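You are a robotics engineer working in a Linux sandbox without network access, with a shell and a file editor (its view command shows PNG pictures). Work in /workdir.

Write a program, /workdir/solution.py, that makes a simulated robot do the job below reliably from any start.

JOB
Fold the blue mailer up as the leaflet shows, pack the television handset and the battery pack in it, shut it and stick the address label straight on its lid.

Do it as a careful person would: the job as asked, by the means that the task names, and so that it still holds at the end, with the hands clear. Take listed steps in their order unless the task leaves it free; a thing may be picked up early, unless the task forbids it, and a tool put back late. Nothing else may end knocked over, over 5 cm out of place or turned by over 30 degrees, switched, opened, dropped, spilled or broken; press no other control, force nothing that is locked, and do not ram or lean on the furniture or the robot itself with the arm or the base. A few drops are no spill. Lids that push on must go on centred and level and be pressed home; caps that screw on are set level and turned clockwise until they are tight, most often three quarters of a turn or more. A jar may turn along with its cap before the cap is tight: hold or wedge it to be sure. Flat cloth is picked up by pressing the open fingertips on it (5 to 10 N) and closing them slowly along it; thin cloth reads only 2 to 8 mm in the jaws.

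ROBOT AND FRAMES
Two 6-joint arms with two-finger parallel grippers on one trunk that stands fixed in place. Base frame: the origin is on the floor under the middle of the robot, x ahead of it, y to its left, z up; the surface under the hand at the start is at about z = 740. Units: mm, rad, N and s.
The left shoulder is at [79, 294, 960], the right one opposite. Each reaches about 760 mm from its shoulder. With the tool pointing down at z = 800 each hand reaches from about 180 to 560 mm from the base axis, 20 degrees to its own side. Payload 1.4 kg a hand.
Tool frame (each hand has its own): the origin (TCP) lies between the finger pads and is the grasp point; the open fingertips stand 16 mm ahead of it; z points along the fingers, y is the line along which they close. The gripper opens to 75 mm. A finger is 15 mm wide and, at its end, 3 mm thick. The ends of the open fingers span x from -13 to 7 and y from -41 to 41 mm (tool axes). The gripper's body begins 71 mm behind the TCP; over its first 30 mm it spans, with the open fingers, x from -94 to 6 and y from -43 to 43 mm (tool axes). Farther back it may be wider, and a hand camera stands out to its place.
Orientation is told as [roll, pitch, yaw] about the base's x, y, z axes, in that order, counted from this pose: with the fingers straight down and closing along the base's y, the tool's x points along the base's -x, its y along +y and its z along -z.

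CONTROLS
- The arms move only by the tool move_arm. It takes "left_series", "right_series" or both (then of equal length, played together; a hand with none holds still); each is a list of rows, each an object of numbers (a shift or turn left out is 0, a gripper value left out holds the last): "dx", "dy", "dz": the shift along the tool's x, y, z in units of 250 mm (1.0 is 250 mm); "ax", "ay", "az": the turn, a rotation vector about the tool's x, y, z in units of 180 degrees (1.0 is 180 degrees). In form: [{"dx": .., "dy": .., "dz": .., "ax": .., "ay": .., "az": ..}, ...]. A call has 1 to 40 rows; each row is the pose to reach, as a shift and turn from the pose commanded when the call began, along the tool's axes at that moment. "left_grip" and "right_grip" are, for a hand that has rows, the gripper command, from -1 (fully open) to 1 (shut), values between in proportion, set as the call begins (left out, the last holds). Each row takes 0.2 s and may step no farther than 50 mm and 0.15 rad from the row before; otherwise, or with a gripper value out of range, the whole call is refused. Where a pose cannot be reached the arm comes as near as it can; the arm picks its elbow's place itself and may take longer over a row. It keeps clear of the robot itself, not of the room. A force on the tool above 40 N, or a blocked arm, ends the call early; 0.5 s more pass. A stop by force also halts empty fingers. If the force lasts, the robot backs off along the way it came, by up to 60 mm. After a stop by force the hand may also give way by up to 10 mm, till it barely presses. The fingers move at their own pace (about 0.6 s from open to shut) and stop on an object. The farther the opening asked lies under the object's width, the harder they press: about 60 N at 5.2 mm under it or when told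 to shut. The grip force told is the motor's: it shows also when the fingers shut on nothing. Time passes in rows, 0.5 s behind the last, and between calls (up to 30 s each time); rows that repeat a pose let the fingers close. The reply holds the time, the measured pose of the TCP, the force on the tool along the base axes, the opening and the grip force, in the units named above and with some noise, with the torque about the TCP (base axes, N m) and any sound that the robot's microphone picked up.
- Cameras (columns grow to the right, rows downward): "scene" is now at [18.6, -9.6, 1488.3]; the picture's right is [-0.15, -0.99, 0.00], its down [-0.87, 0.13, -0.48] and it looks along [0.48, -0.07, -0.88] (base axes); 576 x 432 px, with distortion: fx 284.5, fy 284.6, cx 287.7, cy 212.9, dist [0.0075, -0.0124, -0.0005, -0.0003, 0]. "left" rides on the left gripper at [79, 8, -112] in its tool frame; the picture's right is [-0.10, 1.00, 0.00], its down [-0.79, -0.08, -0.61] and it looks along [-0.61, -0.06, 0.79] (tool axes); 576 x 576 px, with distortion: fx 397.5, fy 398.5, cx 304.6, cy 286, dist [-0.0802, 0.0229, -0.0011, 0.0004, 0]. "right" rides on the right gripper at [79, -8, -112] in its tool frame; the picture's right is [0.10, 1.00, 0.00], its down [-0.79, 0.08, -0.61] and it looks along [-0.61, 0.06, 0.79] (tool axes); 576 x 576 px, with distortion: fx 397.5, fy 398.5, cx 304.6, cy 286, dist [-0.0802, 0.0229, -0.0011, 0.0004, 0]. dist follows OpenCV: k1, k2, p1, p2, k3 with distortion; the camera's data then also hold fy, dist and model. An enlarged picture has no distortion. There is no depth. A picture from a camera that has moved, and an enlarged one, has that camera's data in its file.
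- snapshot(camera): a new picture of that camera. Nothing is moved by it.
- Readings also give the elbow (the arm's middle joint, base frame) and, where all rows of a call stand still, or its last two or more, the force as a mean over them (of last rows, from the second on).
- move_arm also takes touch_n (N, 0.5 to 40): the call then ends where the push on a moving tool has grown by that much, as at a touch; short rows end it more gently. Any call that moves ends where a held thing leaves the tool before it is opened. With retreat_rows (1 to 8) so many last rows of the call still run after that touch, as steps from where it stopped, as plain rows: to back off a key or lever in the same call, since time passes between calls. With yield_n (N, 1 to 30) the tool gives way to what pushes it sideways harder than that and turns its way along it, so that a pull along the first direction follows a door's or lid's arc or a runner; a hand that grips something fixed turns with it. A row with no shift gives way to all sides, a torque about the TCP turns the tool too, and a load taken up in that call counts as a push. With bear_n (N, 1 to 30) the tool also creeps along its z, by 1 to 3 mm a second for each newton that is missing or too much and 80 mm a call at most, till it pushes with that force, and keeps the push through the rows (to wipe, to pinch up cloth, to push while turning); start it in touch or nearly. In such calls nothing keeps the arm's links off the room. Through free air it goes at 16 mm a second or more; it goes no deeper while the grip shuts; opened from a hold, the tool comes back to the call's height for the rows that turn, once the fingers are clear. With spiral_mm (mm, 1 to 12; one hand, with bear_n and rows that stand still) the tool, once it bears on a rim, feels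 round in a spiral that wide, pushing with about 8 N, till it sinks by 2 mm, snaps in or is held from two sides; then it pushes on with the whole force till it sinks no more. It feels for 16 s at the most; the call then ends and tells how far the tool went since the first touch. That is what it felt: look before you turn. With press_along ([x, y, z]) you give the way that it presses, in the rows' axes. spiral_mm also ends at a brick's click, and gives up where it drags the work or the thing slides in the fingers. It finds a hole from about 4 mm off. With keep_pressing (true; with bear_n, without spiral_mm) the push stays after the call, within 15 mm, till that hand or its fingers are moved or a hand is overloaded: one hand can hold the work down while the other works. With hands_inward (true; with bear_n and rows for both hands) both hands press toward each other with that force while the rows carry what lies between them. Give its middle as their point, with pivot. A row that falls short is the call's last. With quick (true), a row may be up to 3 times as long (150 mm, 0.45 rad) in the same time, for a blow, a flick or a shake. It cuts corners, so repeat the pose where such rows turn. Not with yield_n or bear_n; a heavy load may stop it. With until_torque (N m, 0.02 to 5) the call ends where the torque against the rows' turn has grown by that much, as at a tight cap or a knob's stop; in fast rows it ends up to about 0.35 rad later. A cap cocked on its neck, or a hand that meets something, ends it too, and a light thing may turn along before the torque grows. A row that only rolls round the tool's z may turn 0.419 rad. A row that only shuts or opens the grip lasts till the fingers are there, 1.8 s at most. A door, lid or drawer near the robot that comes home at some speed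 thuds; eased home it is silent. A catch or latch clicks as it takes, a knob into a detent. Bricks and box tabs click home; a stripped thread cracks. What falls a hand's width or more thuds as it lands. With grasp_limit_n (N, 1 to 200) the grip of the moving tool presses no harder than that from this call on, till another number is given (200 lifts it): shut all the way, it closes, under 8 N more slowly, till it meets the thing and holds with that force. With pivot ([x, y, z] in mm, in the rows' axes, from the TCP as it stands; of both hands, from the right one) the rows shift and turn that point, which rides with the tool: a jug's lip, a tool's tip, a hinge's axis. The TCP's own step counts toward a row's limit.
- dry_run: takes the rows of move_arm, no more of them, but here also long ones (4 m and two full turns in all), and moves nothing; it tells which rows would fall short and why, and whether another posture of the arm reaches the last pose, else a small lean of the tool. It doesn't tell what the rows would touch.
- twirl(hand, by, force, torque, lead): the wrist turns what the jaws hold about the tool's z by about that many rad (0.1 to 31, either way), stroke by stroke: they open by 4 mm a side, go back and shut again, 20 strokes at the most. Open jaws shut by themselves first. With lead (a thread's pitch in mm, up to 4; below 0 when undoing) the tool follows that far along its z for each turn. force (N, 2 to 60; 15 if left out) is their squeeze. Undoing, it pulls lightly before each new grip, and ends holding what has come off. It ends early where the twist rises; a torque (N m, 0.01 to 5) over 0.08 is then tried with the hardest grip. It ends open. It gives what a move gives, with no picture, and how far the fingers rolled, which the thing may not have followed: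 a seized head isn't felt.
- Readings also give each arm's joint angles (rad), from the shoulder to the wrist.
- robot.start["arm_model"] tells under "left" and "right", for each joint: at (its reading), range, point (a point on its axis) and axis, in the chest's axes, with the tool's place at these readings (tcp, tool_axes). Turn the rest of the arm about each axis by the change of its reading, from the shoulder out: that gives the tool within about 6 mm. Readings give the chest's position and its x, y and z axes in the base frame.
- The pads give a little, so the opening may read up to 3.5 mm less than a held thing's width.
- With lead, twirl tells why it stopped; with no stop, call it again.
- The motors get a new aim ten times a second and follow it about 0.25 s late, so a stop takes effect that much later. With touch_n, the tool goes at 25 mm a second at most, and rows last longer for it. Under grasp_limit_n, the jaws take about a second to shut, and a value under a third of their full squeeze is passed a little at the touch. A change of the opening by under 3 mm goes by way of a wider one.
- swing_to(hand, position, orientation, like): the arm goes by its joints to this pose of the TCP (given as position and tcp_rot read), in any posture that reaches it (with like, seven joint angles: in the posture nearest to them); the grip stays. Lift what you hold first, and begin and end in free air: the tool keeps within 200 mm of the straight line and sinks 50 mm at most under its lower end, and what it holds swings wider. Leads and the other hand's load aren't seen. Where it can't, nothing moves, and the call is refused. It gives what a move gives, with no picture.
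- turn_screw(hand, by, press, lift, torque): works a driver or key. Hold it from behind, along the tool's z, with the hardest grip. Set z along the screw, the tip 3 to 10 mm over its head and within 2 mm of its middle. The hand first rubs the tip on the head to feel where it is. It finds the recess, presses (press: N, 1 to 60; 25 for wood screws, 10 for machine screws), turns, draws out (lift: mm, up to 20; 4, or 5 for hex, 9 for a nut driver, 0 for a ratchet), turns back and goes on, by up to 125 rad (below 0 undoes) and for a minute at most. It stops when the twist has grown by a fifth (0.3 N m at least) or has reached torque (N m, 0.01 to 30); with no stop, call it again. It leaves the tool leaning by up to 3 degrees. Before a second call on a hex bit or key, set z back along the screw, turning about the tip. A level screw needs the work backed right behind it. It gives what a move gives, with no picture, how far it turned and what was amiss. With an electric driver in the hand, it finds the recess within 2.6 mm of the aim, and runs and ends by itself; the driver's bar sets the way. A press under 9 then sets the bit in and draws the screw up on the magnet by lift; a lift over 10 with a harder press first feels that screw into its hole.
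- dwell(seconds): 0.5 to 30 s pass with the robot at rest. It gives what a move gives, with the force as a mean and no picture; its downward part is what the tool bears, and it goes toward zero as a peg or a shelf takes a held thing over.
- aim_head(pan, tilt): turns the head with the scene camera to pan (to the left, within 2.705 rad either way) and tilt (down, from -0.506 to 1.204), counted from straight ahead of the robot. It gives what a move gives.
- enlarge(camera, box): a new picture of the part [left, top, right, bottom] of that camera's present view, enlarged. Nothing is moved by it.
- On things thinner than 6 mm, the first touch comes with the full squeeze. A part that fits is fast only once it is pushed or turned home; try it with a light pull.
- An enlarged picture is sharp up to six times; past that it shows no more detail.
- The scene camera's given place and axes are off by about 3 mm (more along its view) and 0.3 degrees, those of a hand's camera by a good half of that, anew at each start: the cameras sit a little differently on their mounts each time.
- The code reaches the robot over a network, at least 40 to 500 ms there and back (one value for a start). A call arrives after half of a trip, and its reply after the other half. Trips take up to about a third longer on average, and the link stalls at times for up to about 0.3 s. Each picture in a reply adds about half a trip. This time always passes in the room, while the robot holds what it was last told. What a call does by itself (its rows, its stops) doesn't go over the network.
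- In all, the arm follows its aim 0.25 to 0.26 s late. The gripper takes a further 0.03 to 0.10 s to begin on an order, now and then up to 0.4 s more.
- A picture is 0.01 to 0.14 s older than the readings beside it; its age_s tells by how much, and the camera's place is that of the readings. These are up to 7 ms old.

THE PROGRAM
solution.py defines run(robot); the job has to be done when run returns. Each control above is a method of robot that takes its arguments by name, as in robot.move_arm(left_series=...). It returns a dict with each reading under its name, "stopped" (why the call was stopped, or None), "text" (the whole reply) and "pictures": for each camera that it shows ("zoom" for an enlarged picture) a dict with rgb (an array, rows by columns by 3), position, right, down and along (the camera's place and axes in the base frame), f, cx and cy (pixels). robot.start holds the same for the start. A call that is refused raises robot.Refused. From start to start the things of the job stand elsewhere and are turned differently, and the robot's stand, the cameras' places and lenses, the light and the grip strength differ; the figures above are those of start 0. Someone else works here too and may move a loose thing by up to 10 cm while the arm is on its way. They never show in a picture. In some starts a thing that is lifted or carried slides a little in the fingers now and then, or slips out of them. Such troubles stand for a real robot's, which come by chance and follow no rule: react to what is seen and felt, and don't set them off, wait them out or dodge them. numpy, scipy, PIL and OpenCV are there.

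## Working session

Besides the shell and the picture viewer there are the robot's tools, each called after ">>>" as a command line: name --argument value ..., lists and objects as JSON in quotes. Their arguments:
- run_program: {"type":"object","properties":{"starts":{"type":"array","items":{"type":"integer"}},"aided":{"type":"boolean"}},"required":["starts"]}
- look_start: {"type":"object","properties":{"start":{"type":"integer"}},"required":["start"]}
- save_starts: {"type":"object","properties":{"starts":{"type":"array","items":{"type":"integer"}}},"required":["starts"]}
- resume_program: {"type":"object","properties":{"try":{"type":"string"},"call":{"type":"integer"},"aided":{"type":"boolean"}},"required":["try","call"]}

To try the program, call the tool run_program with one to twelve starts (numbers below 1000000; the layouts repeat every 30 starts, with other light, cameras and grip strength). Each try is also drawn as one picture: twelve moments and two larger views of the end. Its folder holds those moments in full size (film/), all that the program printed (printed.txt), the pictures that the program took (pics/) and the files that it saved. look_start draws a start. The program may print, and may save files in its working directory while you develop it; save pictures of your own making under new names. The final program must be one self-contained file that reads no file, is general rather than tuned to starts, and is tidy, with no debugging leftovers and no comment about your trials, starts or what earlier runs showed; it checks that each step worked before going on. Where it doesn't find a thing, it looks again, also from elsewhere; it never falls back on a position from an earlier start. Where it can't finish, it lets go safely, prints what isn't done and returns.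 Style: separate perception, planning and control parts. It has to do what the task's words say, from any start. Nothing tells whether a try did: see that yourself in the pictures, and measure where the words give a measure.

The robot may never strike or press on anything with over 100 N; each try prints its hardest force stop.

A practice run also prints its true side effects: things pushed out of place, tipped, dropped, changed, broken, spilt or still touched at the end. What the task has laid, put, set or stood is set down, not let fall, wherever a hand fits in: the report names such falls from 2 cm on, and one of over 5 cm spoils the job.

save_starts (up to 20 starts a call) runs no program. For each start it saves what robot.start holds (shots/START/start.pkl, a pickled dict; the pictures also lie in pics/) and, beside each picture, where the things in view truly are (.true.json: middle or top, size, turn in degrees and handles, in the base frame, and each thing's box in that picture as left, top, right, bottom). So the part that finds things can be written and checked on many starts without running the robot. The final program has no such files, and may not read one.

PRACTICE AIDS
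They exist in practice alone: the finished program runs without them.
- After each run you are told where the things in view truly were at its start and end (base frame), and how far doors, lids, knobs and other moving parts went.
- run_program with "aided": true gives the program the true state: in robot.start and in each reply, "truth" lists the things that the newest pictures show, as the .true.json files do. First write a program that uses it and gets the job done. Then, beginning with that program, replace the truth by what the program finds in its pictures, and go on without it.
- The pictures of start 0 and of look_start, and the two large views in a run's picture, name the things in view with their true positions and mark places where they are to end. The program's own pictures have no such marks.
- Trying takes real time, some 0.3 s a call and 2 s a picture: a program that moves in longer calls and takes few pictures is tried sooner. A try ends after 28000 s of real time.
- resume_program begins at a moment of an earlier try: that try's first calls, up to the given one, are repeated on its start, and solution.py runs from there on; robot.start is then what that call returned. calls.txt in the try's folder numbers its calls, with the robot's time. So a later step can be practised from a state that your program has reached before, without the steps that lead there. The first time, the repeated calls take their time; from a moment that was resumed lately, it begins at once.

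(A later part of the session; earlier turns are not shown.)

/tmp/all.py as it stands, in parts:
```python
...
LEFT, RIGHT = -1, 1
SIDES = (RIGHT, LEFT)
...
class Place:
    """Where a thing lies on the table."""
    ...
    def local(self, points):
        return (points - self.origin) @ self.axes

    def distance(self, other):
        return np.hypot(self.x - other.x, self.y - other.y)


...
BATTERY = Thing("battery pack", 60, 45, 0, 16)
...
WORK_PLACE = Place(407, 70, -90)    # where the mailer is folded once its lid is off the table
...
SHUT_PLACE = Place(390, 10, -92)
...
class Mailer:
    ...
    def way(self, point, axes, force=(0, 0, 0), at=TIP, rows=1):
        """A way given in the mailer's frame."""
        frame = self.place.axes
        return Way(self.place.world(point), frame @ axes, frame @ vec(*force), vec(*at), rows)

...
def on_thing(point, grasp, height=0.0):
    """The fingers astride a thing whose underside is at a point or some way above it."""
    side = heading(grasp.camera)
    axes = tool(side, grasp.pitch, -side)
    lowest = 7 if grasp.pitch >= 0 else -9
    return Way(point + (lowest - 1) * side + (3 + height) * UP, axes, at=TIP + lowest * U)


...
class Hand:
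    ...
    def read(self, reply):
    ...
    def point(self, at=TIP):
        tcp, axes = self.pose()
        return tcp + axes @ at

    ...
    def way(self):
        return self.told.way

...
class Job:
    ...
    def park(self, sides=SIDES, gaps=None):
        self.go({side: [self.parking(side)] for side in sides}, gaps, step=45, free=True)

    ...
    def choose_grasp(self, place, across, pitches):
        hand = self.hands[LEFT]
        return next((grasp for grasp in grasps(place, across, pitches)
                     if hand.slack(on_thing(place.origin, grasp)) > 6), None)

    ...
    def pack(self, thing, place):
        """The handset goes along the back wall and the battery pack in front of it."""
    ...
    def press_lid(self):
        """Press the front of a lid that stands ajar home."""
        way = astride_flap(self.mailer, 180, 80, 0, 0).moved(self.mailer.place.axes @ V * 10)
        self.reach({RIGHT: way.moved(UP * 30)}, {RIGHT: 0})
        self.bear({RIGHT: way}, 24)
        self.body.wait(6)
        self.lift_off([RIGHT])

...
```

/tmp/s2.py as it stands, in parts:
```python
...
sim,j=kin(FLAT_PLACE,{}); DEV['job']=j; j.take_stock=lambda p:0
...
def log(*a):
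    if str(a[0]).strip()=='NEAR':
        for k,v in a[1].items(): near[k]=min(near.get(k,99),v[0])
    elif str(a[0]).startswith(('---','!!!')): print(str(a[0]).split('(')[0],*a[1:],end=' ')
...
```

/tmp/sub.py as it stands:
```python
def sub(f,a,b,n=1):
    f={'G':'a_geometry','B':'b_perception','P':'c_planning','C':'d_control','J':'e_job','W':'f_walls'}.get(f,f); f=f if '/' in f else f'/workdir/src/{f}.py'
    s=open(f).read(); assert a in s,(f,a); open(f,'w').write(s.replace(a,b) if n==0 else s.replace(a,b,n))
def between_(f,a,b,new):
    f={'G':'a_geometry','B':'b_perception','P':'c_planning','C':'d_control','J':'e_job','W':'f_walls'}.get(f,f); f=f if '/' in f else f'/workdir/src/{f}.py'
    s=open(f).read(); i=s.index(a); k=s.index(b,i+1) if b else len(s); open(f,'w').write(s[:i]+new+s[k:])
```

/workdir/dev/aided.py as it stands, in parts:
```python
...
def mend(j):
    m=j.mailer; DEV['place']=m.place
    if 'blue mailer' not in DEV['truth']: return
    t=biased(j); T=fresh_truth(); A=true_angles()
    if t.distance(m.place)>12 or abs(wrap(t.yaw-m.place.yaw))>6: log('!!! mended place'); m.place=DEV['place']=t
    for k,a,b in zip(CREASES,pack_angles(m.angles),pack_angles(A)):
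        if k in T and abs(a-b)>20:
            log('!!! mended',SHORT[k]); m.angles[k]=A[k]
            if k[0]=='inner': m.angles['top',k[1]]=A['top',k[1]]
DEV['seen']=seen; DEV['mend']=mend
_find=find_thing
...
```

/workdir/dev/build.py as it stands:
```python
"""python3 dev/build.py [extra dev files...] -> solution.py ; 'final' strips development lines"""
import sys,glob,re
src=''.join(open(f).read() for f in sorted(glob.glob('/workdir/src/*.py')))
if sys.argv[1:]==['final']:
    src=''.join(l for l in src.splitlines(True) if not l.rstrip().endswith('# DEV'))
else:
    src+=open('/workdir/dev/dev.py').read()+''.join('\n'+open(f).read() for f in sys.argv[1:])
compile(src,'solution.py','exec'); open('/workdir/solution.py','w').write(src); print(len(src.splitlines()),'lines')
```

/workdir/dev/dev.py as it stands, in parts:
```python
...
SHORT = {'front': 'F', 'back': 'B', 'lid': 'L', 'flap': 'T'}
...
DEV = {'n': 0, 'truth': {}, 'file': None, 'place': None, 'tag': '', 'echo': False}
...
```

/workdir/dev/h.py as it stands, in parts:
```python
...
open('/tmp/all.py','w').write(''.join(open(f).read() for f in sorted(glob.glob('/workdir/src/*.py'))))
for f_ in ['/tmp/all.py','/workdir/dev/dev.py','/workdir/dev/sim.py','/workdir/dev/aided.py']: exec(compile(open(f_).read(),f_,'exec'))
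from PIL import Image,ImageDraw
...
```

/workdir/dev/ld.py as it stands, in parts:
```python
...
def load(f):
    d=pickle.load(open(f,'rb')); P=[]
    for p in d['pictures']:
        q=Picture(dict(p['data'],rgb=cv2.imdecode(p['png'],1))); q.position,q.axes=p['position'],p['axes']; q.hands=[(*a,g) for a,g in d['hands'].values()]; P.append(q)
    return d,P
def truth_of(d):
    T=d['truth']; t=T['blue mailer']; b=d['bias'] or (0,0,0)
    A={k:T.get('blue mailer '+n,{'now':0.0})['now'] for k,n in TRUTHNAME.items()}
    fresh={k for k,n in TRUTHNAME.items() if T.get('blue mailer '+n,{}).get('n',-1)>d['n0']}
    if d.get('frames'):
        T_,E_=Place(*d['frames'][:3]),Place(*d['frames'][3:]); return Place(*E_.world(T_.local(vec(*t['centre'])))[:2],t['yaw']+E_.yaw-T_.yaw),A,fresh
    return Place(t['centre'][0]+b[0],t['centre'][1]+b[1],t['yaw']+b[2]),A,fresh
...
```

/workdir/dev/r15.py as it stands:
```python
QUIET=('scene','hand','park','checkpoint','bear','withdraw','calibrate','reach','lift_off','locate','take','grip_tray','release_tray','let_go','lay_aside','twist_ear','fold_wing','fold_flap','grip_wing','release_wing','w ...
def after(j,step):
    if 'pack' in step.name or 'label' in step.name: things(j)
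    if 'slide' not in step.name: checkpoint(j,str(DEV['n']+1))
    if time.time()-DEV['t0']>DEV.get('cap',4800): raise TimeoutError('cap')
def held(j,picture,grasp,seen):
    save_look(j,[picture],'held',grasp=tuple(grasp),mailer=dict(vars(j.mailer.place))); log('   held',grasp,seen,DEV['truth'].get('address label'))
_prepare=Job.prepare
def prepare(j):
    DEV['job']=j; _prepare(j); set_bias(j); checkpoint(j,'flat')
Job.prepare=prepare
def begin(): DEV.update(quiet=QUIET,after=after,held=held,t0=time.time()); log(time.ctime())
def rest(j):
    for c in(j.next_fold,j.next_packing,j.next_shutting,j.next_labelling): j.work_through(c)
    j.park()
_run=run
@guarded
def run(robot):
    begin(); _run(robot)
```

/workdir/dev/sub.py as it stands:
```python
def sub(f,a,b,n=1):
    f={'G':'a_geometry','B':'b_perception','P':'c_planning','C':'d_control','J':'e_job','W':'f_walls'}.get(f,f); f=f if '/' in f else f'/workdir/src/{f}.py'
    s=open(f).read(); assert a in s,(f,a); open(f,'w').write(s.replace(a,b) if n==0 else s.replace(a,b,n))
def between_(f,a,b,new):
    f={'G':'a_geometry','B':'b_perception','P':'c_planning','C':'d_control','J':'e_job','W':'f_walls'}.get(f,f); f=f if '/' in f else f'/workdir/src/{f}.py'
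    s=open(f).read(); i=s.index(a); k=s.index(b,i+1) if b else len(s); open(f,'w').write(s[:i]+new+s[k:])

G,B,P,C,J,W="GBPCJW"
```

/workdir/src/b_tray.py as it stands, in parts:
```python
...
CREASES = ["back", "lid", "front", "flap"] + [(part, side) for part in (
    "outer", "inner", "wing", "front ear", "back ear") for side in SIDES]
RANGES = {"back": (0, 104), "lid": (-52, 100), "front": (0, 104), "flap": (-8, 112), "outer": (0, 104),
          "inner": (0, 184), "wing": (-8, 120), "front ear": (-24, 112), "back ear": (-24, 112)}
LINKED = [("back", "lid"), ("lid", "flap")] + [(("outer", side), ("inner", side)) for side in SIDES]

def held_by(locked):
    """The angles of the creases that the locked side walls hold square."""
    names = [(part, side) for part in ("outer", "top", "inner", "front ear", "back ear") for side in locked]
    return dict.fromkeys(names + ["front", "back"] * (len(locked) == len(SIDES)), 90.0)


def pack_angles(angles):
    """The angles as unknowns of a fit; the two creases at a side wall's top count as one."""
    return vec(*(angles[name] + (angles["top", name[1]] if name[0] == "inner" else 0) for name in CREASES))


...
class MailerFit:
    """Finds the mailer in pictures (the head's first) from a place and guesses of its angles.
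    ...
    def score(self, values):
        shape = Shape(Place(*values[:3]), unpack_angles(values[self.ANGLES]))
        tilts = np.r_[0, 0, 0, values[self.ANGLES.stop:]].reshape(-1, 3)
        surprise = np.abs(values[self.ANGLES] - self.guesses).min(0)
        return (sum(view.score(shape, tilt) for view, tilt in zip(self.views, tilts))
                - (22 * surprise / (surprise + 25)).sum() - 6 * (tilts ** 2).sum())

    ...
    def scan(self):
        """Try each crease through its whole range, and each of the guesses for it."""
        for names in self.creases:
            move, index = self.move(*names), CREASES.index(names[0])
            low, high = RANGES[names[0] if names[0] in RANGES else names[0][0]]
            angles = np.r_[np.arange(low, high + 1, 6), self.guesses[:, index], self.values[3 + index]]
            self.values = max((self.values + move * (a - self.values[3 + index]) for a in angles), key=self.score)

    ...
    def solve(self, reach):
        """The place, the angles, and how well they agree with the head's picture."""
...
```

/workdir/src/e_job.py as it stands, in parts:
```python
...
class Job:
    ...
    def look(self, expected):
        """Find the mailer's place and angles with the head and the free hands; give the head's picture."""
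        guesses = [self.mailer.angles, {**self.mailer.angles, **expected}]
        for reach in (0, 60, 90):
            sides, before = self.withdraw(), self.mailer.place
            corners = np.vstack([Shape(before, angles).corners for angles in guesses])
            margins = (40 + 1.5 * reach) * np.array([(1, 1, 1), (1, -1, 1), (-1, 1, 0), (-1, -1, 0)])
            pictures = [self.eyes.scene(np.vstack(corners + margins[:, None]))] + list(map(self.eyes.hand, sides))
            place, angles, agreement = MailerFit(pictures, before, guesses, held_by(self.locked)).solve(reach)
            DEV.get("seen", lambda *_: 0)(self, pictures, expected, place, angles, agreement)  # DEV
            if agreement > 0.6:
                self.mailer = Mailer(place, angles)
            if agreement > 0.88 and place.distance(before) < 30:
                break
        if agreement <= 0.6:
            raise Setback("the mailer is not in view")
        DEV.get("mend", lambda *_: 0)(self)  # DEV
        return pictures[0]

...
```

View /workdir/pics/s.png

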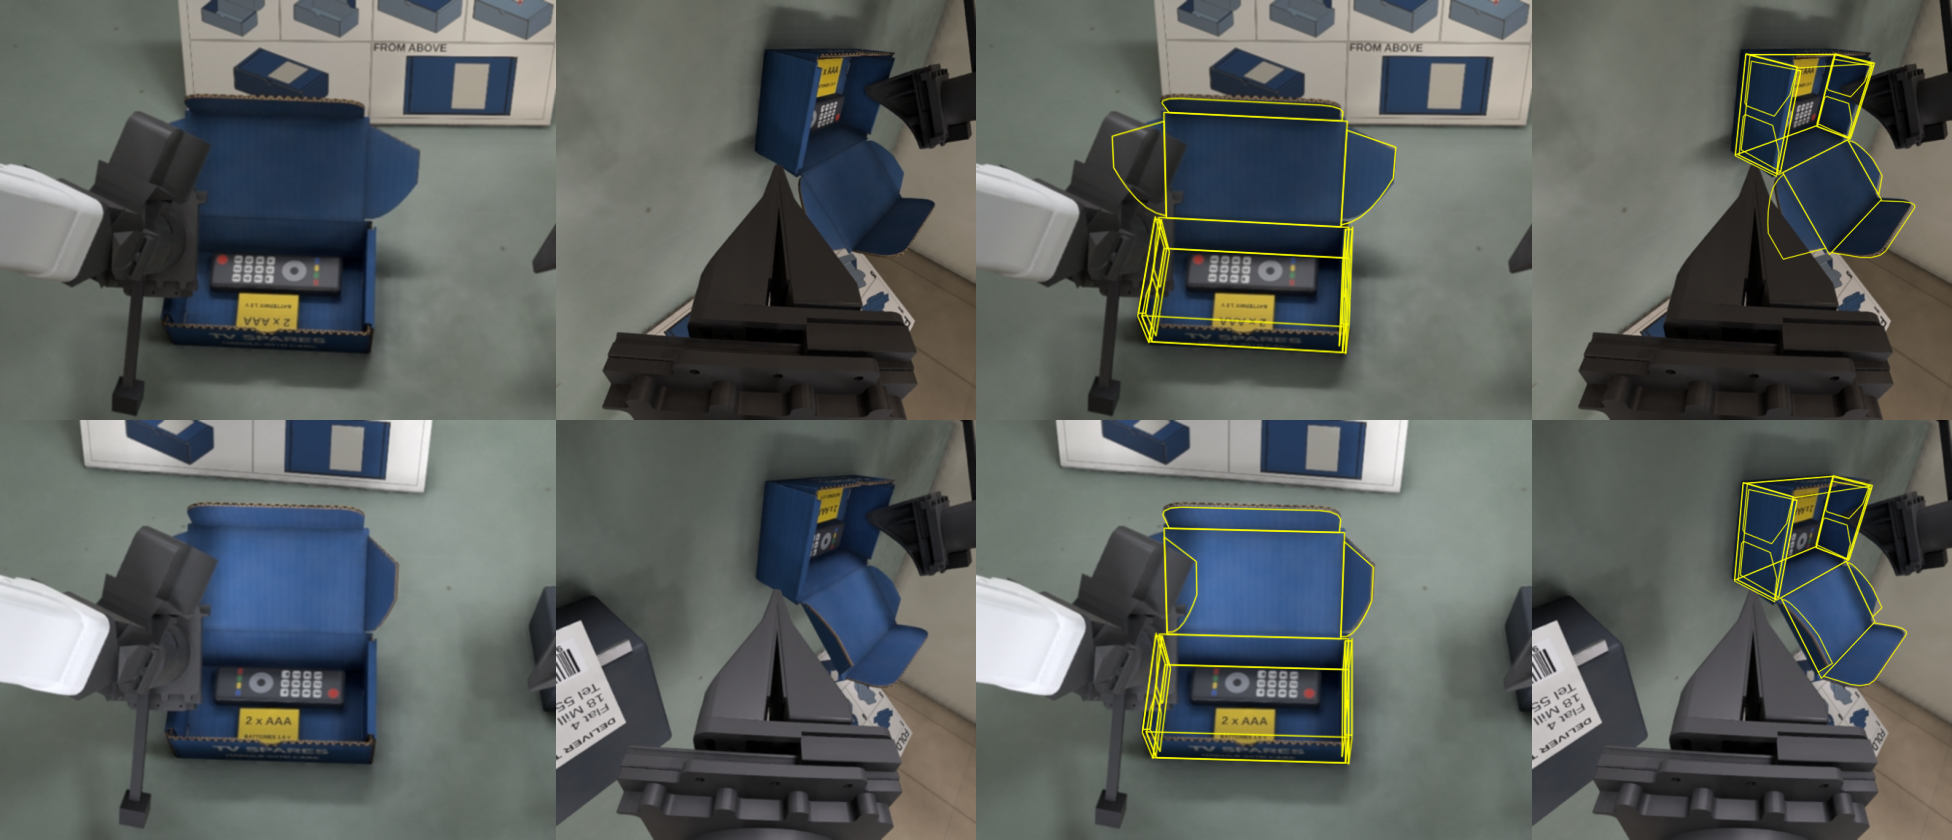

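```bash
cd /workdir; cat > /tmp/e86c.py <<'EOF'
exec(open('/workdir/dev/sub.py').read())
T='/workdir/src/b_tray.py'
sub(T,'''RANGES = {"back": (0, 104), "lid": (-52, 100), "front": (0, 104), "flap": (-8, 112), "outer": (0, 104),
          "inner": (0, 184), "wing": (-8, 120), "front ear": (-24, 112), "back ear": (-24, 112)}
''','''RANGES = {"back": (0, 104), "lid": (-58, 100), "front": (0, 104), "flap": (-8, 112), "outer": (0, 104),
          "inner": (0, 184), "wing": (0, 108), "front ear": (-24, 112), "back ear": (-24, 112)}
LEAST, MOST = np.transpose([RANGES[name if name in RANGES else name[0]] for name in CREASES])
''')
sub(T,'''        surprise = np.abs(values[self.ANGLES] - self.guesses).min(0)
''','''        surprise = np.abs(values[self.ANGLES] - self.guesses).min(0)
        excess = np.abs(values[self.ANGLES] - values[self.ANGLES].clip(LEAST, MOST))
''')
sub(T,'''(22 * surprise / (surprise + 25)).sum() - 6''','''(22 * surprise / (surprise + 25) + 4 * excess).sum() - 6''')
sub(T,'''            low, high = RANGES[names[0] if names[0] in RANGES else names[0][0]]
            angles = np.r_[np.arange(low, high + 1, 6),''','''            angles = np.r_[np.arange(LEAST[index], MOST[index] + 1, 6),''')
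sub(J,'''        guesses = [self.mailer.angles, {**self.mailer.angles, **expected}]
''','''        guesses = [self.mailer.angles, {**self.mailer.angles, **expected}]
        known = held_by(self.locked)
        if self.holder:
            known["wing", self.holder] = self.mailer.angles["wing", self.holder]
''')
sub(J,'guesses, held_by(self.locked)).solve','guesses, known).solve')
EOF
python3 /tmp/e86c.py; python3 dev/build.py dev/aided.py dev/r15.py; cat > /tmp/x2.py <<'EOF'
exec(open('/workdir/dev/ld.py').read())
import sys,re
cv2.setNumThreads(1)
for s in sys.argv[1:]:
    fs=sorted(glob.glob(f'/workdir/runs/085_start{s}/look_*.pkl')); an=None; out=[]
    for f in fs:
        d,P=load(f); t,A,fresh=truth_of(d)
        g=d['got'][1]; locked={x for x in SIDES if g['outer',x]==90 and g['inner',x]==90}
        if len(locked)<2 and not os.environ.get('ALL'): continue
        pl=Place(**d['prior'][0]); pr=dict(d['prior'][1])
        if an is not None and len(locked)==2:
            for x in SIDES: pr['wing',x]=an['wing',x]
        known=held_by(locked)
        if d['holder']: known['wing',d['holder']]=pr['wing',d['holder']]
        place,an,ag=MailerFit(P,pl,[pr,{**pr,**d['expected']}],known).solve(0)
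        bad={SHORT[k]:(round(a),round(b),'was',round(c)) for k,a,b,c in zip(CREASES,pack_angles(an),pack_angles(A),pack_angles(g)) if (k in fresh or k[0]=='wing') and abs(a-b)>12 and k!='lid'}
        if bad or place.distance(t)>7: out.append(f'   {f[-8:-4]} {bad} {place.distance(t):.0f}')
    print(s,len(fs)); print('\n'.join(out),flush=True)
EOF
export OMP_NUM_THREADS=1 OPENBLAS_NUM_THREADS=1; (python3 /tmp/x2.py 30 33 34 35 37 > /tmp/x2a.txt 2>&1 & python3 /tmp/x2.py 39 40 41 43 44 47 > /tmp/x2b.txt 2>&1; wait); cat /tmp/x2a.txt /tmp/x2b.txt
```

```text
2718 lines
30 34
   0471 {'Lw': (106, 93, 'was', 108)} 0
   0506 {'Rw': (81, 93, 'was', 79)} 1
   0526 {'Rw': (81, 93, 'was', 80)} 2
   0535 {'Rw': (81, 93, 'was', 80)} 2
33 34
   0383 {'Rw': (0, 19, 'was', -18)} 1
   0407 {'Rw': (78, 92, 'was', 92)} 3
   0498 {'Rw': (77, 92, 'was', 76)} 2
   0518 {'Rw': (76, 92, 'was', 76)} 2
   0527 {'Rw': (76, 92, 'was', 77)} 1
34 35
   0585 {'Rw': (78, 92, 'was', 68)} 0
   0605 {'Rw': (78, 92, 'was', 92)} 0
   0614 {'Rw': (78, 92, 'was', 92)} 1
35 39
   0605 {'Lw': (78, 92, 'was', 78)} 1
   0626 {'Lw': (78, 92, 'was', 78)} 1
   0647 {'Lw': (78, 92, 'was', 78)} 1
   0668 {'Lw': (78, 92, 'was', 78)} 1
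   0689 {'Lw': (78, 92, 'was', 78)} 1
37 34
   0468 {'Lw': (107, 93, 'was', 107)} 1
   0483 {'Lw': (108, 93, 'was', 106)} 0
39 38

40 33
   0453 {'Lw': (80, 93, 'was', 81)} 1
41 37
   0527 {'Lw': (108, 92, 'was', 87)} 1
   0592 {'Rw': (78, 94, 'was', 84)} 2
   0601 {'Rw': (78, 94, 'was', 84)} 1
43 33
   0372 {'Rw': (0, 20, 'was', -12)} 1
44 38
   0523 {'Lw': (106, 94, 'was', 98)} 2
47 37
   0608 {'Lw': (82, 94, 'was', 81)} 0
   0615 {'Lw': (82, 94, 'was', 81)} 2
   0648 {'Rw': (78, 93, 'was', 84)} 1
   0657 {'Rw': (78, 93, 'was', 84)} 1
```

```bash
cd /workdir; python3 - <<'EOF'
exec(open('/workdir/dev/sub.py').read())
A='/workdir/dev/aided.py'
sub(A,"log('!!! mended place'); m.place=DEV['place']=t","log('!!! wrong place')")
sub(A,"""            log('!!! mended',SHORT[k]); m.angles[k]=A[k]
            if k[0]=='inner': m.angles['top',k[1]]=A['top',k[1]]
""","""            log('!!! wrong',SHORT[k])
""")
EOF
python3 dev/build.py dev/aided.py dev/r15.py; cat /tmp/s2.py; cat dev/build.py
```

```text
2717 lines
exec(open('/workdir/dev/ld.py').read())
import traceback,sys
os.chdir('/tmp')
sim,j=kin(FLAT_PLACE,{}); DEV['job']=j; j.take_stock=lambda p:0
near={}; WY={}
_cr=check_rows
def check_rows(body,rows):
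    _cr(body,rows); f=sys._getframe(2)
    while f.f_code.co_name in('go','insist','reach','bear','lift_off','<lambda>'): f=f.f_back
    for s in rows:
        y=max(-s*body.hands[s].arm.chain(r.goal)[2][2:,1].min() if s>0 else body.hands[s].arm.chain(r.goal)[2][2:,1].max() for r in rows[s][len(rows[s])//3:])
        e=round(np.degrees(min(body.hands[s].arm.solve(r.tcp,r.axes,r.goal)[0][2] for r in rows[s])))
        if e<50: k=HAND_NAME[s]+' elbow '+f.f_code.co_name; WY[k]=min(WY.get(k,99),e)
        if s<0 and y>400: WY[f.f_code.co_name]=max(WY.get(f.f_code.co_name,0),round(y))
def log(*a):
    if str(a[0]).strip()=='NEAR':
        for k,v in a[1].items(): near[k]=min(near.get(k,99),v[0])
    elif str(a[0]).startswith(('---','!!!')): print(str(a[0]).split('(')[0],*a[1:],end=' ')
def look(expected={}):
    j.withdraw(); j.mailer.angles.update(expected|held_by(j.locked))
    if expected.get(('inner',1),0)==90 or expected.get(('inner',-1),0)==90: j.body.clicks=2
    if "label" in STEP[0] and LABEL not in j.things: j.label=Place(22,0,0)
    print(near or '',WY or ''); near.clear(); WY.clear()
j.look=look; LP=Place(400,-420,200); STEP=['']
j.locate=lambda t:j.things.setdefault(t,LP if t is LABEL else Place(385,378,180)); j.straighten_label=lambda g:g; j.locate_closely=lambda t,n:n
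Hand.push=lambda s:s.way.force*3
def grip(side): j.holder=side; j.reach({side:on_side_wall(j.mailer,side,80)},{side:44})
j.grip_tray=grip
def fetch(t): j.packed.add(t)
j.fetch=fetch
for c in(j.next_fold,j.next_packing,j.next_shutting,j.next_labelling):
    STEP[0]=c.__name__
    try: j.work_through(c)
    except Exception: traceback.print_exc()
"""python3 dev/build.py [extra dev files...] -> solution.py ; 'final' strips development lines"""
import sys,glob,re
src=''.join(open(f).read() for f in sorted(glob.glob('/workdir/src/*.py')))
if sys.argv[1:]==['final']:
    src=''.join(l for l in src.splitlines(True) if not l.rstrip().endswith('# DEV'))
else:
    src+=open('/workdir/dev/dev.py').read()+''.join('\n'+open(f).read() for f in sys.argv[1:])
compile(src,'solution.py','exec'); open('/workdir/solution.py','w').write(src); print(len(src.splitlines()),'lines')
```

```bash
cd /workdir; cat >> /tmp/s2.py <<'EOF'
print('press lid'); j.mailer=Mailer(SHUT_PLACE,j.mailer.angles); j.press_lid(); print(near)
print('pack battery')
j.mailer=Mailer(WORK_PLACE,{**j.mailer.angles,'lid':-35}); j.park()
def take(thing,place,across,pitches):
    g=j.choose_grasp(place,across,pitches); j.go({LEFT:[on_thing(place.origin,g,42)]},free=True); return place,g
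j.take=take
_go=j.go
def go(w,*a,**k):
    _go(w,*a,**k); print('   ',j.mailer.place.local(j.hands[LEFT].point()).round(),j.hands[LEFT].way.force@j.mailer.place.axes)
j.go=go
j.pack(BATTERY,Place(385,378,180))
EOF
timeout 550 python3 /tmp/s2.py 2>&1 | cut -c1-170
```

```text
--- raise a wing   {'right elbow pry': 45, 'withdraw': 412}
--- raise the lid   {'withdraw': 412}
--- slide the mailer to fold the back wall   {'withdraw': 410}
--- fold the back wall   {'withdraw': 410}
--- fold the front wall  {'left trunk': 2, 'arms': -4} {'right elbow prop_front_wall': 40, 'withdraw': 410}
--- free the left back ear   {'hold_for_ears': 410, 'left elbow nudge_back_ear': 47, 'nudge_back_ear': 408, 'withdraw': 410}
--- fold the left ears   {'hold_for_ears': 410, 'withdraw': 410}
--- free the right back ear   {'withdraw': 410}
--- fold the right ears   {'right elbow twist_ear': 37, 'withdraw': 410}
--- raise the right wall   {'withdraw': 410}
--- lock the right wall   {'withdraw': 410}
--- raise the left wall   {'iron_ridge': 401, 'withdraw': 412}
--- lock the left wall  {'arms': 0} {'withdraw': 410}
--- pack the television handset   {'withdraw': 410}
--- pack the battery pack   {'withdraw': 410}
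--- slide the mailer to fold the tuck flap   
--- fold the tuck flap   
--- slide the mailer to turn the right wing   
--- turn the right wing  {'arms': -8} 
--- slide the mailer to crease the right wing   
--- crease the right wing   
--- slide the mailer to turn the left wing   
--- slide the mailer to turn the left wing   
--- turn the left wing  {'arms': -13} 
--- slide the mailer to crease the left wing   
--- crease the left wing   
--- slide the mailer to crease the lid   
--- crease the lid   
--- tuck the lid in   
--- find the label   
--- slide the mailer to stick the label on   
--- stick the label on   
--- rub the label down   
press lid
{}
pack battery
    [-307.  -22.   46.] [0. 0. 0.]
    [ -0. -16.  82.] [0. 0. 0.]
    [ -0. -29.   7.] [ 0.  0. -3.]
    [ -0. -18.   7.] [ 0.   1.2 -0.5]
    [ -0. -18.   7.] [ 0.  0. -1.]
    [ -0. -18.   7.] [0. 0. 0.]
    [ -0. -36.  90.] [0. 0. 0.]
```

```bash
cd /workdir; rm -rf bak/src_086; cp -r src bak/src_086; df -h /workdir | tail -1
```

```text
/dev/vda        252G  3.9G   78G   5% /
```

>>> run_program --starts '[32,36,38,42,45,46,48,49,31,35,39,44]' --aided true

```text
start 32: the program ran to its end; ended at 1342 s after 530 calls; force stops 0; side effects: none; picture: runs/086_start32/film.png
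truly, at the start (base frame, mm): blue mailer middle [455.0, -18.0, 741.0], turned -78.0 degrees; television handset middle [390.0, 417.0, 749.0], turned -121.0 degrees; blue mailer inside top [459.0, -17.0, 743.0], turned -78.0 degrees; battery pack middle [581.0, 280.0, 748.0], turned 14.0 degrees; address label middle [475.0, -355.0, 815.0], turned -59.0 degrees; blue mailer left front ear middle [349.0, 80.0, 741.0], turned to -0.0 degrees (shut 90.0, open 0.0); blue mailer left inner wall middle [414.0, 174.0, 741.0], turned to 0.0 degrees (shut 90.0, open 0.0); blue mailer left wall top middle [421.0, 141.0, 741.0], turned to 0.0 degrees (shut 90.0, open 0.0); blue mailer left outer wall middle [428.0, 108.0, 741.0], turned to -0.0 degrees (shut 90.0, open 0.0); label feeder middle [510.0, -335.0, 777.0], turned -59.0 degrees; blue mailer front wall middle [373.0, -36.0, 741.0], turned to 0.0 degrees (shut 90.0, open 0.0); blue mailer left back ear middle [511.0, 116.0, 741.0], turned to 0.0 degrees (shut 90.0, open 0.0); blue mailer right front ear middle [399.0, -152.0, 741.0], turned to -0.0 degrees (shut 90.0, open 0.0); blue mailer right inner wall middle [497.0, -210.0, 741.0], turned to 0.0 degrees (shut 90.0, open 0.0); blue mailer back wall middle [538.0, 0.0, 741.0], turned to -0.0 degrees (shut 90.0, open 0.0); blue mailer right wall top middle [490.0, -177.0, 741.0], turned to 0.0 degrees (shut 90.0, open 0.0)
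truly, at the end (base frame, mm): blue mailer middle [386.0, -28.0, 741.0], turned -64.0 degrees; address label middle [389.0, -48.0, 802.0], turned -65.0 degrees; blue mailer right front ear middle [397.0, -128.0, 773.0], turned to 89.4 degrees (shut 90.0, open 0.0); blue mailer right wall top middle [427.0, -113.0, 803.0], turned to 86.4 degrees (shut 90.0, open 0.0); label feeder middle [510.0, -335.0, 777.0], turned -59.0 degrees; blue mailer left wall top middle [345.0, 58.0, 803.0], turned to 83.4 degrees (shut 90.0, open 0.0); blue mailer right outer wall middle [428.0, -116.0, 772.0], turned to 89.6 degrees (shut 90.0, open 0.0); blue mailer right lid wing middle [424.0, -104.0, 778.0], turned to 93.4 degrees (shut 90.0, open 0.0); blue mailer right inner wall middle [425.0, -110.0, 773.0], turned to 92.9 degrees (shut 90.0, open 0.0); blue mailer left outer wall middle [343.0, 61.0, 772.0], turned to 89.6 degrees (shut 90.0, open 0.0); blue mailer front wall middle [334.0, -52.0, 772.0], turned to 83.5 degrees (shut 90.0, open 0.0); blue mailer left inner wall middle [347.0, 55.0, 773.0], turned to 95.9 degrees (shut 90.0, open 0.0); blue mailer tuck flap middle [339.0, -50.0, 771.0], turned to 88.1 degrees (shut 90.0, open 0.0); blue mailer left front ear middle [315.0, 44.0, 773.0], turned to 89.4 degrees (shut 90.0, open 0.0); blue mailer left lid wing middle [350.0, 50.0, 778.0], turned to 92.5 degrees (shut 90.0, open 0.0); blue mailer lid middle [386.0, -27.0, 800.0], turned to 91.3 degrees (shut 90.0, open 0.0)
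truly, parts that move: blue mailer left front ear turns from 90 (shut) to 0 (open) degrees: -0 at the start, -6.4 to 149.2 on the way, 89.4 at the end; blue mailer left inner wall turns from 90 (shut) to 0 (open) degrees: 0 at the start, 0 to 110.4 on the way, 95.9 at the end; blue mailer left wall top turns from 90 (shut) to 0 (open) degrees: 0 at the start, 0 to 89.2 on the way, 83.4 at the end; blue mailer left outer wall turns from 90 (shut) to 0 (open) degrees: -0 at the start, -0.1 to 91.8 on the way, 89.6 at the end; blue mailer front wall turns from 90 (shut) to 0 (open) degrees: 0 at the start, -0.4 to 138 on the way, 83.5 at the end; blue mailer left back ear turns from 90 (shut) to 0 (open) degrees: 0 at the start, -12.8 to 148.9 on the way, 89.5 at the end; blue mailer right front ear turns from 90 (shut) to 0 (open) degrees: -0 at the start, -6.4 to 150 on the way, 89.4 at the end; blue mailer right inner wall turns from 90 (shut) to 0 (open) degrees: 0 at the start, 0 to 107.4 on the way, 92.9 at the end
ck flat 69
ck 81 81
ck 97 97
ck 122 122
ck 138 138
ck 155 155
ck 166 166
ck 190 190
ck 201 201
ck 225 225
ck 242 242
ck 276 276
ck 293 293
ck 324 324
ck 341 341
ck 360 360
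ck 379 379
ck 395 395
ck 408 408
ck 434 434
ck 447 447
ck 466 466
ck 481 481
ck 488 488
ck 520 520
ck 529 529
Done; the label is 1 degrees off straight.

start 36: the program ran to its end; ended at 1114 s after 532 calls; force stops 0; side effects: none; picture: runs/086_start36/film.png
truly, at the start (base frame, mm): blue mailer middle [367.0, 11.0, 741.0], turned -106.0 degrees; television handset middle [347.0, 368.0, 749.0], turned 106.0 degrees; blue mailer inside top [371.0, 10.0, 743.0], turned -106.0 degrees; battery pack middle [528.0, 411.0, 748.0], turned -6.0 degrees; address label middle [428.0, -281.0, 815.0], turned -106.0 degrees; label feeder middle [467.0, -292.0, 777.0], turned -106.0 degrees; blue mailer right inner wall middle [314.0, -178.0, 741.0], turned to 0.0 degrees (shut 90.0, open 0.0); blue mailer right wall top middle [323.0, -146.0, 741.0], turned to 0.0 degrees (shut 90.0, open 0.0); blue mailer right outer wall middle [332.0, -113.0, 741.0], turned to -0.0 degrees (shut 90.0, open 0.0); blue mailer right back ear middle [415.0, -126.0, 741.0], turned to 0.0 degrees (shut 90.0, open 0.0); blue mailer right front ear middle [255.0, -81.0, 741.0], turned to -0.0 degrees (shut 90.0, open 0.0); blue mailer right lid wing middle [499.0, -139.0, 741.0], turned to 0.0 degrees (shut 90.0, open 0.0); blue mailer left inner wall middle [419.0, 200.0, 741.0], turned to 0.0 degrees (shut 90.0, open 0.0); blue mailer left front ear middle [319.0, 148.0, 741.0], turned to -0.0 degrees (shut 90.0, open 0.0); blue mailer left wall top middle [410.0, 168.0, 741.0], turned to 0.0 degrees (shut 90.0, open 0.0)
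truly, at the end (base frame, mm): blue mailer middle [390.0, 11.0, 741.0], turned -92.0 degrees; address label middle [389.0, -18.0, 802.0], turned -93.0 degrees; label feeder middle [467.0, -292.0, 777.0], turned -106.0 degrees; blue mailer left wall top middle [394.0, 106.0, 803.0], turned to 89.0 degrees (shut 90.0, open 0.0); blue mailer right wall top middle [386.0, -84.0, 803.0], turned to 90.4 degrees (shut 90.0, open 0.0); blue mailer left front ear middle [361.0, 107.0, 773.0], turned to 89.4 degrees (shut 90.0, open 0.0); blue mailer right front ear middle [353.0, -83.0, 773.0], turned to 89.4 degrees (shut 90.0, open 0.0); blue mailer left outer wall middle [394.0, 109.0, 772.0], turned to 89.5 degrees (shut 90.0, open 0.0); blue mailer left inner wall middle [394.0, 102.0, 773.0], turned to 90.3 degrees (shut 90.0, open 0.0); blue mailer left lid wing middle [395.0, 97.0, 778.0], turned to 91.6 degrees (shut 90.0, open 0.0); blue mailer right outer wall middle [386.0, -88.0, 772.0], turned to 89.5 degrees (shut 90.0, open 0.0); blue mailer right inner wall middle [386.0, -81.0, 772.0], turned to 88.9 degrees (shut 90.0, open 0.0); blue mailer right lid wing middle [388.0, -75.0, 778.0], turned to 92.0 degrees (shut 90.0, open 0.0); blue mailer front wall middle [333.0, 13.0, 772.0], turned to 84.3 degrees (shut 90.0, open 0.0); blue mailer tuck flap middle [339.0, 13.0, 771.0], turned to 88.2 degrees (shut 90.0, open 0.0); blue mailer lid middle [390.0, 11.0, 800.0], turned to 91.3 degrees (shut 90.0, open 0.0)
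truly, parts that move: blue mailer right inner wall turns from 90 (shut) to 0 (open) degrees: 0 at the start, 0 to 105.5 on the way, 88.9 at the end; blue mailer right wall top turns from 90 (shut) to 0 (open) degrees: 0 at the start, 0 to 93.7 on the way, 90.4 at the end; blue mailer right outer wall turns from 90 (shut) to 0 (open) degrees: -0 at the start, -0.1 to 90.5 on the way, 89.5 at the end; blue mailer right back ear turns from 90 (shut) to 0 (open) degrees: 0 at the start, -70.5 to 149.8 on the way, 89.5 at the end; blue mailer right front ear turns from 90 (shut) to 0 (open) degrees: -0 at the start, -7.5 to 149.5 on the way, 89.4 at the end; blue mailer right lid wing turns from 90 (shut) to 0 (open) degrees: 0 at the start, 0 to 165.6 on the way, 92 at the end; blue mailer left inner wall turns from 90 (shut) to 0 (open) degrees: 0 at the start, 0 to 110.5 on the way, 90.3 at the end; blue mailer left front ear turns from 90 (shut) to 0 (open) degrees: -0 at the start, -7.5 to 149.8 on the way, 89.4 at the end
ck flat 58
ck 70 70
ck 86 86
ck 112 112
ck 128 128
ck 139 139
ck 152 152
ck 176 176
ck 187 187
ck 211 211
ck 228 228
ck 268 268
ck 285 285
ck 328 328
ck 338 338
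ck 355 355
ck 374 374
ck 393 393
ck 409 409
ck 422 422
ck 448 448
ck 461 461
ck 480 480
ck 495 495
ck 502 502
ck 522 522
ck 531 531
Done; the label is 0 degrees off straight.

start 38: the program ran to its end; ended at 1320 s after 599 calls; force stops 0; side effects: none; picture: runs/086_start38/film.png
truly, at the start (base frame, mm): blue mailer middle [360.0, 8.0, 741.0], turned -119.0 degrees; television handset middle [320.0, 468.0, 749.0], turned 167.0 degrees; blue mailer inside top [363.0, 6.0, 743.0], turned -119.0 degrees; battery pack middle [576.0, 234.0, 748.0], turned -147.0 degrees; address label middle [361.0, -296.0, 815.0], turned -107.0 degrees; blue mailer right front ear middle [229.0, -56.0, 741.0], turned to -0.0 degrees (shut 90.0, open 0.0); blue mailer right outer wall middle [297.0, -105.0, 741.0], turned to -0.0 degrees (shut 90.0, open 0.0); blue mailer right wall top middle [281.0, -135.0, 741.0], turned to 0.0 degrees (shut 90.0, open 0.0); blue mailer front wall middle [286.0, 49.0, 741.0], turned to 0.0 degrees (shut 90.0, open 0.0); blue mailer right inner wall middle [265.0, -164.0, 741.0], turned to 0.0 degrees (shut 90.0, open 0.0); blue mailer right back ear middle [375.0, -136.0, 741.0], turned to 0.0 degrees (shut 90.0, open 0.0); blue mailer back wall middle [434.0, -33.0, 741.0], turned to -0.0 degrees (shut 90.0, open 0.0); blue mailer left front ear middle [344.0, 152.0, 741.0], turned to -0.0 degrees (shut 90.0, open 0.0); blue mailer left wall top middle [439.0, 150.0, 741.0], turned to 0.0 degrees (shut 90.0, open 0.0); blue mailer left inner wall middle [455.0, 179.0, 741.0], turned to 0.0 degrees (shut 90.0, open 0.0); blue mailer left outer wall middle [422.0, 121.0, 741.0], turned to -0.0 degrees (shut 90.0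, open 0.0)
truly, at the end (base frame, mm): blue mailer middle [392.0, 20.0, 741.0], turned -89.0 degrees; address label middle [387.0, -14.0, 802.0], turned -90.0 degrees; label feeder middle [400.0, -308.0, 777.0], turned -107.0 degrees; blue mailer right wall top middle [393.0, -76.0, 803.0], turned to 81.6 degrees (shut 90.0, open 0.0); blue mailer left wall top middle [391.0, 115.0, 803.0], turned to 82.0 degrees (shut 90.0, open 0.0); blue mailer right front ear middle [359.0, -76.0, 773.0], turned to 89.4 degrees (shut 90.0, open 0.0); blue mailer left front ear middle [357.0, 114.0, 773.0], turned to 89.4 degrees (shut 90.0, open 0.0); blue mailer right outer wall middle [393.0, -79.0, 772.0], turned to 89.6 degrees (shut 90.0, open 0.0); blue mailer left outer wall middle [391.0, 118.0, 772.0], turned to 89.6 degrees (shut 90.0, open 0.0); blue mailer right inner wall middle [393.0, -72.0, 774.0], turned to 97.7 degrees (shut 90.0, open 0.0); blue mailer right lid wing middle [394.0, -66.0, 778.0], turned to 93.2 degrees (shut 90.0, open 0.0); blue mailer left inner wall middle [391.0, 111.0, 773.0], turned to 97.2 degrees (shut 90.0, open 0.0); blue mailer left lid wing middle [392.0, 106.0, 778.0], turned to 92.7 degrees (shut 90.0, open 0.0); blue mailer front wall middle [334.0, 19.0, 772.0], turned to 83.3 degrees (shut 90.0, open 0.0); blue mailer lid middle [392.0, 20.0, 800.0], turned to 91.3 degrees (shut 90.0, open 0.0); blue mailer tuck flap middle [340.0, 19.0, 771.0], turned to 88.1 degrees (shut 90.0, open 0.0)
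truly, parts that move: blue mailer right front ear turns from 90 (shut) to 0 (open) degrees: -0 at the start, -8.9 to 149.9 on the way, 89.4 at the end; blue mailer right outer wall turns from 90 (shut) to 0 (open) degrees: -0 at the start, -0.6 to 91.6 on the way, 89.6 at the end; blue mailer right wall top turns from 90 (shut) to 0 (open) degrees: 0 at the start, 0 to 91.2 on the way, 81.6 at the end; blue mailer front wall turns from 90 (shut) to 0 (open) degrees: 0 at the start, 0 to 139.2 on the way, 83.3 at the end; blue mailer right inner wall turns from 90 (shut) to 0 (open) degrees: 0 at the start, 0 to 109.1 on the way, 97.7 at the end; blue mailer right back ear turns from 90 (shut) to 0 (open) degrees: 0 at the start, -27.9 to 148.8 on the way, 89.5 at the end; blue mailer back wall turns from 90 (shut) to 0 (open) degrees: -0 at the start, -0.1 to 146.8 on the way, 91.2 at the end; blue mailer left front ear turns from 90 (shut) to 0 (open) degrees: -0 at the start, -8.9 to 150 on the way, 89.4 at the end
ck flat 68
ck 80 80
ck 96 96
ck 125 125
ck 141 141
ck 154 154
ck 171 171
ck 182 182
ck 206 206
ck 217 217
ck 241 241
ck 258 258
ck 293 293
ck 310 310
ck 357 357
ck 382 382
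Trying to pack the television handset: stopped in row 10 (left hand): the held thing left the tool; the commanded pose is now the measured one.
ck 401 401
ck 422 422
ck 441 441
ck 460 460
ck 476 476
ck 489 489
ck 515 515
ck 528 528
ck 547 547
ck 562 562
ck 569 569
ck 589 589
ck 598 598
Done; the label is 1 degrees off straight.

start 42: the program ran to its end; ended at 1328 s after 630 calls; force stops 0; side effects: none; picture: runs/086_start42/film.png
truly, at the start (base frame, mm): blue mailer middle [344.0, 1.0, 741.0], turned -120.0 degrees; television handset middle [392.0, 389.0, 749.0], turned -19.0 degrees; blue mailer inside top [347.0, -1.0, 743.0], turned -120.0 degrees; battery pack middle [561.0, 272.0, 748.0], turned 100.0 degrees; address label middle [346.0, -385.0, 815.0], turned -78.0 degrees; blue mailer right front ear middle [212.0, -60.0, 741.0], turned to -0.0 degrees (shut 90.0, open 0.0); blue mailer right outer wall middle [278.0, -111.0, 741.0], turned to -0.0 degrees (shut 90.0, open 0.0); blue mailer right wall top middle [261.0, -140.0, 741.0], turned to 0.0 degrees (shut 90.0, open 0.0); blue mailer front wall middle [271.0, 43.0, 741.0], turned to 0.0 degrees (shut 90.0, open 0.0); blue mailer right inner wall middle [244.0, -168.0, 741.0], turned to 0.0 degrees (shut 90.0, open 0.0); blue mailer right back ear middle [355.0, -144.0, 741.0], turned to 0.0 degrees (shut 90.0, open 0.0); blue mailer back wall middle [417.0, -42.0, 741.0], turned to -0.0 degrees (shut 90.0, open 0.0); blue mailer right lid wing middle [433.0, -179.0, 741.0], turned to 0.0 degrees (shut 90.0, open 0.0); blue mailer left front ear middle [332.0, 145.0, 741.0], turned to -0.0 degrees (shut 90.0, open 0.0); blue mailer left outer wall middle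 [409.0, 112.0, 741.0], turned to -0.0 degrees (shut 90.0, open 0.0); blue mailer lid middle [488.0, -84.0, 741.0], turned to -0.0 degrees (shut 90.0, open 0.0)
truly, at the end (base frame, mm): blue mailer middle [392.0, -30.0, 741.0], turned -65.0 degrees; address label middle [403.0, -52.0, 802.0], turned -65.0 degrees; label feeder middle [385.0, -376.0, 777.0], turned -78.0 degrees; blue mailer right front ear middle [402.0, -130.0, 773.0], turned to 89.7 degrees (shut 90.0, open 0.0); blue mailer left wall top middle [352.0, 56.0, 803.0], turned to 84.2 degrees (shut 90.0, open 0.0); blue mailer right wall top middle [433.0, -116.0, 803.0], turned to 83.5 degrees (shut 90.0, open 0.0); blue mailer left outer wall middle [350.0, 59.0, 772.0], turned to 89.6 degrees (shut 90.0, open 0.0); blue mailer right outer wall middle [434.0, -119.0, 772.0], turned to 89.6 degrees (shut 90.0, open 0.0); blue mailer right inner wall middle [431.0, -113.0, 773.0], turned to 95.7 degrees (shut 90.0, open 0.0); blue mailer right lid wing middle [431.0, -107.0, 778.0], turned to 92.5 degrees (shut 90.0, open 0.0); blue mailer left inner wall middle [353.0, 53.0, 773.0], turned to 95.1 degrees (shut 90.0, open 0.0); blue mailer left front ear middle [321.0, 42.0, 773.0], turned to 89.7 degrees (shut 90.0, open 0.0); blue mailer left lid wing middle [357.0, 49.0, 778.0], turned to 92.5 degrees (shut 90.0, open 0.0); blue mailer front wall middle [340.0, -54.0, 772.0], turned to 83.2 degrees (shut 90.0, open 0.0); blue mailer tuck flap middle [346.0, -52.0, 771.0], turned to 86.8 degrees (shut 90.0, open 0.0); blue mailer lid middle [393.0, -29.0, 800.0], turned to 92.4 degrees (shut 90.0, open 0.0)
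truly, parts that move: blue mailer right front ear turns from 90 (shut) to 0 (open) degrees: -0 at the start, -10.6 to 150 on the way, 89.7 at the end; blue mailer right outer wall turns from 90 (shut) to 0 (open) degrees: -0 at the start, -0.1 to 91.1 on the way, 89.6 at the end; blue mailer right wall top turns from 90 (shut) to 0 (open) degrees: 0 at the start, 0 to 90.9 on the way, 83.5 at the end; blue mailer front wall turns from 90 (shut) to 0 (open) degrees: 0 at the start, 0 to 140 on the way, 83.2 at the end; blue mailer right inner wall turns from 90 (shut) to 0 (open) degrees: 0 at the start, 0 to 112.5 on the way, 95.7 at the end; blue mailer right back ear turns from 90 (shut) to 0 (open) degrees: 0 at the start, -26.3 to 148.6 on the way, 89.5 at the end; blue mailer back wall turns from 90 (shut) to 0 (open) degrees: -0 at the start, -0 to 145.8 on the way, 89.8 at the end; blue mailer right lid wing turns from 90 (shut) to 0 (open) degrees: 0 at the start, 0 to 164.3 on the way, 92.5 at the end
ck flat 66
ck 78 78
ck 94 94
ck 123 123
ck 139 139
ck 156 156
ck 167 167
ck 191 191
ck 202 202
ck 226 226
ck 243 243
ck 290 290
ck 333 333
ck 364 364
ck 381 381
ck 409 409
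ck 426 426
ck 445 445
ck 464 464
ck 480 480
ck 493 493
ck 519 519
ck 532 532
ck 551 551
ck 566 566
ck 581 581
ck 588 588
ck 620 620
ck 629 629
Done; the label is 0 degrees off straight.

start 45: the program ran to its end; ended at 1479 s after 616 calls; force stops 0; side effects: none; picture: runs/086_start45/film.png
truly, at the start (base frame, mm): blue mailer middle [424.0, -18.0, 741.0], turned -68.0 degrees; television handset middle [454.0, 353.0, 749.0], turned 38.0 degrees; blue mailer inside top [428.0, -17.0, 743.0], turned -68.0 degrees; battery pack middle [336.0, 358.0, 748.0], turned -22.0 degrees; address label middle [425.0, -375.0, 815.0], turned -100.0 degrees; blue mailer front wall middle [346.0, -51.0, 741.0], turned to 0.0 degrees (shut 90.0, open 0.0); blue mailer right front ear middle [392.0, -160.0, 741.0], turned to -0.0 degrees (shut 90.0, open 0.0); blue mailer left front ear middle [302.0, 59.0, 741.0], turned to -0.0 degrees (shut 90.0, open 0.0); blue mailer left inner wall middle [349.0, 163.0, 741.0], turned to 0.0 degrees (shut 90.0, open 0.0); blue mailer left wall top middle [362.0, 132.0, 741.0], turned to 0.0 degrees (shut 90.0, open 0.0); blue mailer left outer wall middle [375.0, 101.0, 741.0], turned to -0.0 degrees (shut 90.0, open 0.0); blue mailer right outer wall middle [473.0, -138.0, 741.0], turned to -0.0 degrees (shut 90.0, open 0.0); blue mailer right wall top middle [486.0, -169.0, 741.0], turned to 0.0 degrees (shut 90.0, open 0.0); blue mailer left back ear middle [455.0, 123.0, 741.0], turned to 0.0 degrees (shut 90.0, open 0.0); blue mailer back wall middle [502.0, 14.0, 741.0], turned to -0.0 degrees (shut 90.0, open 0.0); blue mailer right inner wall middle [499.0, -200.0, 741.0], turned to 0.0 degrees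 (shut 90.0, open 0.0)
truly, at the end (base frame, mm): blue mailer middle [501.0, 134.0, 741.0], turned -100.0 degrees; television handset middle [527.0, 119.0, 752.0], turned -101.0 degrees; battery pack middle [484.0, 132.0, 751.0], turned 80.0 degrees; address label middle [425.0, -375.0, 815.0], turned -100.0 degrees; blue mailer tuck flap middle [444.0, 144.0, 857.0], turned to 49.3 degrees (shut 90.0, open 0.0); label feeder middle [465.0, -382.0, 777.0], turned -100.0 degrees; blue mailer left front ear middle [485.0, 233.0, 773.0], turned to 89.4 degrees (shut 90.0, open 0.0); blue mailer left wall top middle [518.0, 227.0, 803.0], turned to 88.5 degrees (shut 90.0, open 0.0); blue mailer front wall middle [445.0, 143.0, 772.0], turned to 83.8 degrees (shut 90.0, open 0.0); blue mailer left outer wall middle [518.0, 231.0, 772.0], turned to 89.5 degrees (shut 90.0, open 0.0); blue mailer lid middle [511.0, 132.0, 833.0], turned to 53.1 degrees (shut 90.0, open 0.0); blue mailer right lid wing middle [483.0, 49.0, 815.0], turned to 91.5 degrees (shut 90.0, open 0.0); blue mailer right front ear middle [452.0, 46.0, 773.0], turned to 89.4 degrees (shut 90.0, open 0.0); blue mailer right wall top middle [485.0, 40.0, 803.0], turned to 82.0 degrees (shut 90.0, open 0.0); blue mailer back wall middle [554.0, 124.0, 772.0], turned to 91.2 degrees (shut 90.0, open 0.0); blue mailer right inner wall middle [486.0, 44.0, 773.0], turned to 97.2 degrees (shut 90.0, open 0.0)
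truly, parts that move: blue mailer front wall turns from 90 (shut) to 0 (open) degrees: 0 at the start, 0 to 138.6 on the way, 83.8 at the end; blue mailer right front ear turns from 90 (shut) to 0 (open) degrees: -0 at the start, -7.6 to 149.5 on the way, 89.4 at the end; blue mailer left front ear turns from 90 (shut) to 0 (open) degrees: -0 at the start, -7.6 to 149.9 on the way, 89.4 at the end; blue mailer left inner wall turns from 90 (shut) to 0 (open) degrees: 0 at the start, 0 to 110.5 on the way, 90.8 at the end; blue mailer left wall top turns from 90 (shut) to 0 (open) degrees: 0 at the start, 0 to 89.4 on the way, 88.5 at the end; blue mailer left outer wall turns from 90 (shut) to 0 (open) degrees: -0 at the start, -0.1 to 91.5 on the way, 89.5 at the end; blue mailer right outer wall turns from 90 (shut) to 0 (open) degrees: -0 at the start, -0.2 to 90.4 on the way, 89.6 at the end; blue mailer right wall top turns from 90 (shut) to 0 (open) degrees: 0 at the start, 0 to 91.2 on the way, 82 at the end
ck flat 79
ck 95 95
ck 111 111
ck 140 140
ck 156 156
ck 173 173
ck 184 184
ck 197 197
ck 221 221
ck 232 232
ck 256 256
ck 273 273
ck 301 301
ck 318 318
ck 343 343
ck 360 360
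ck 379 379
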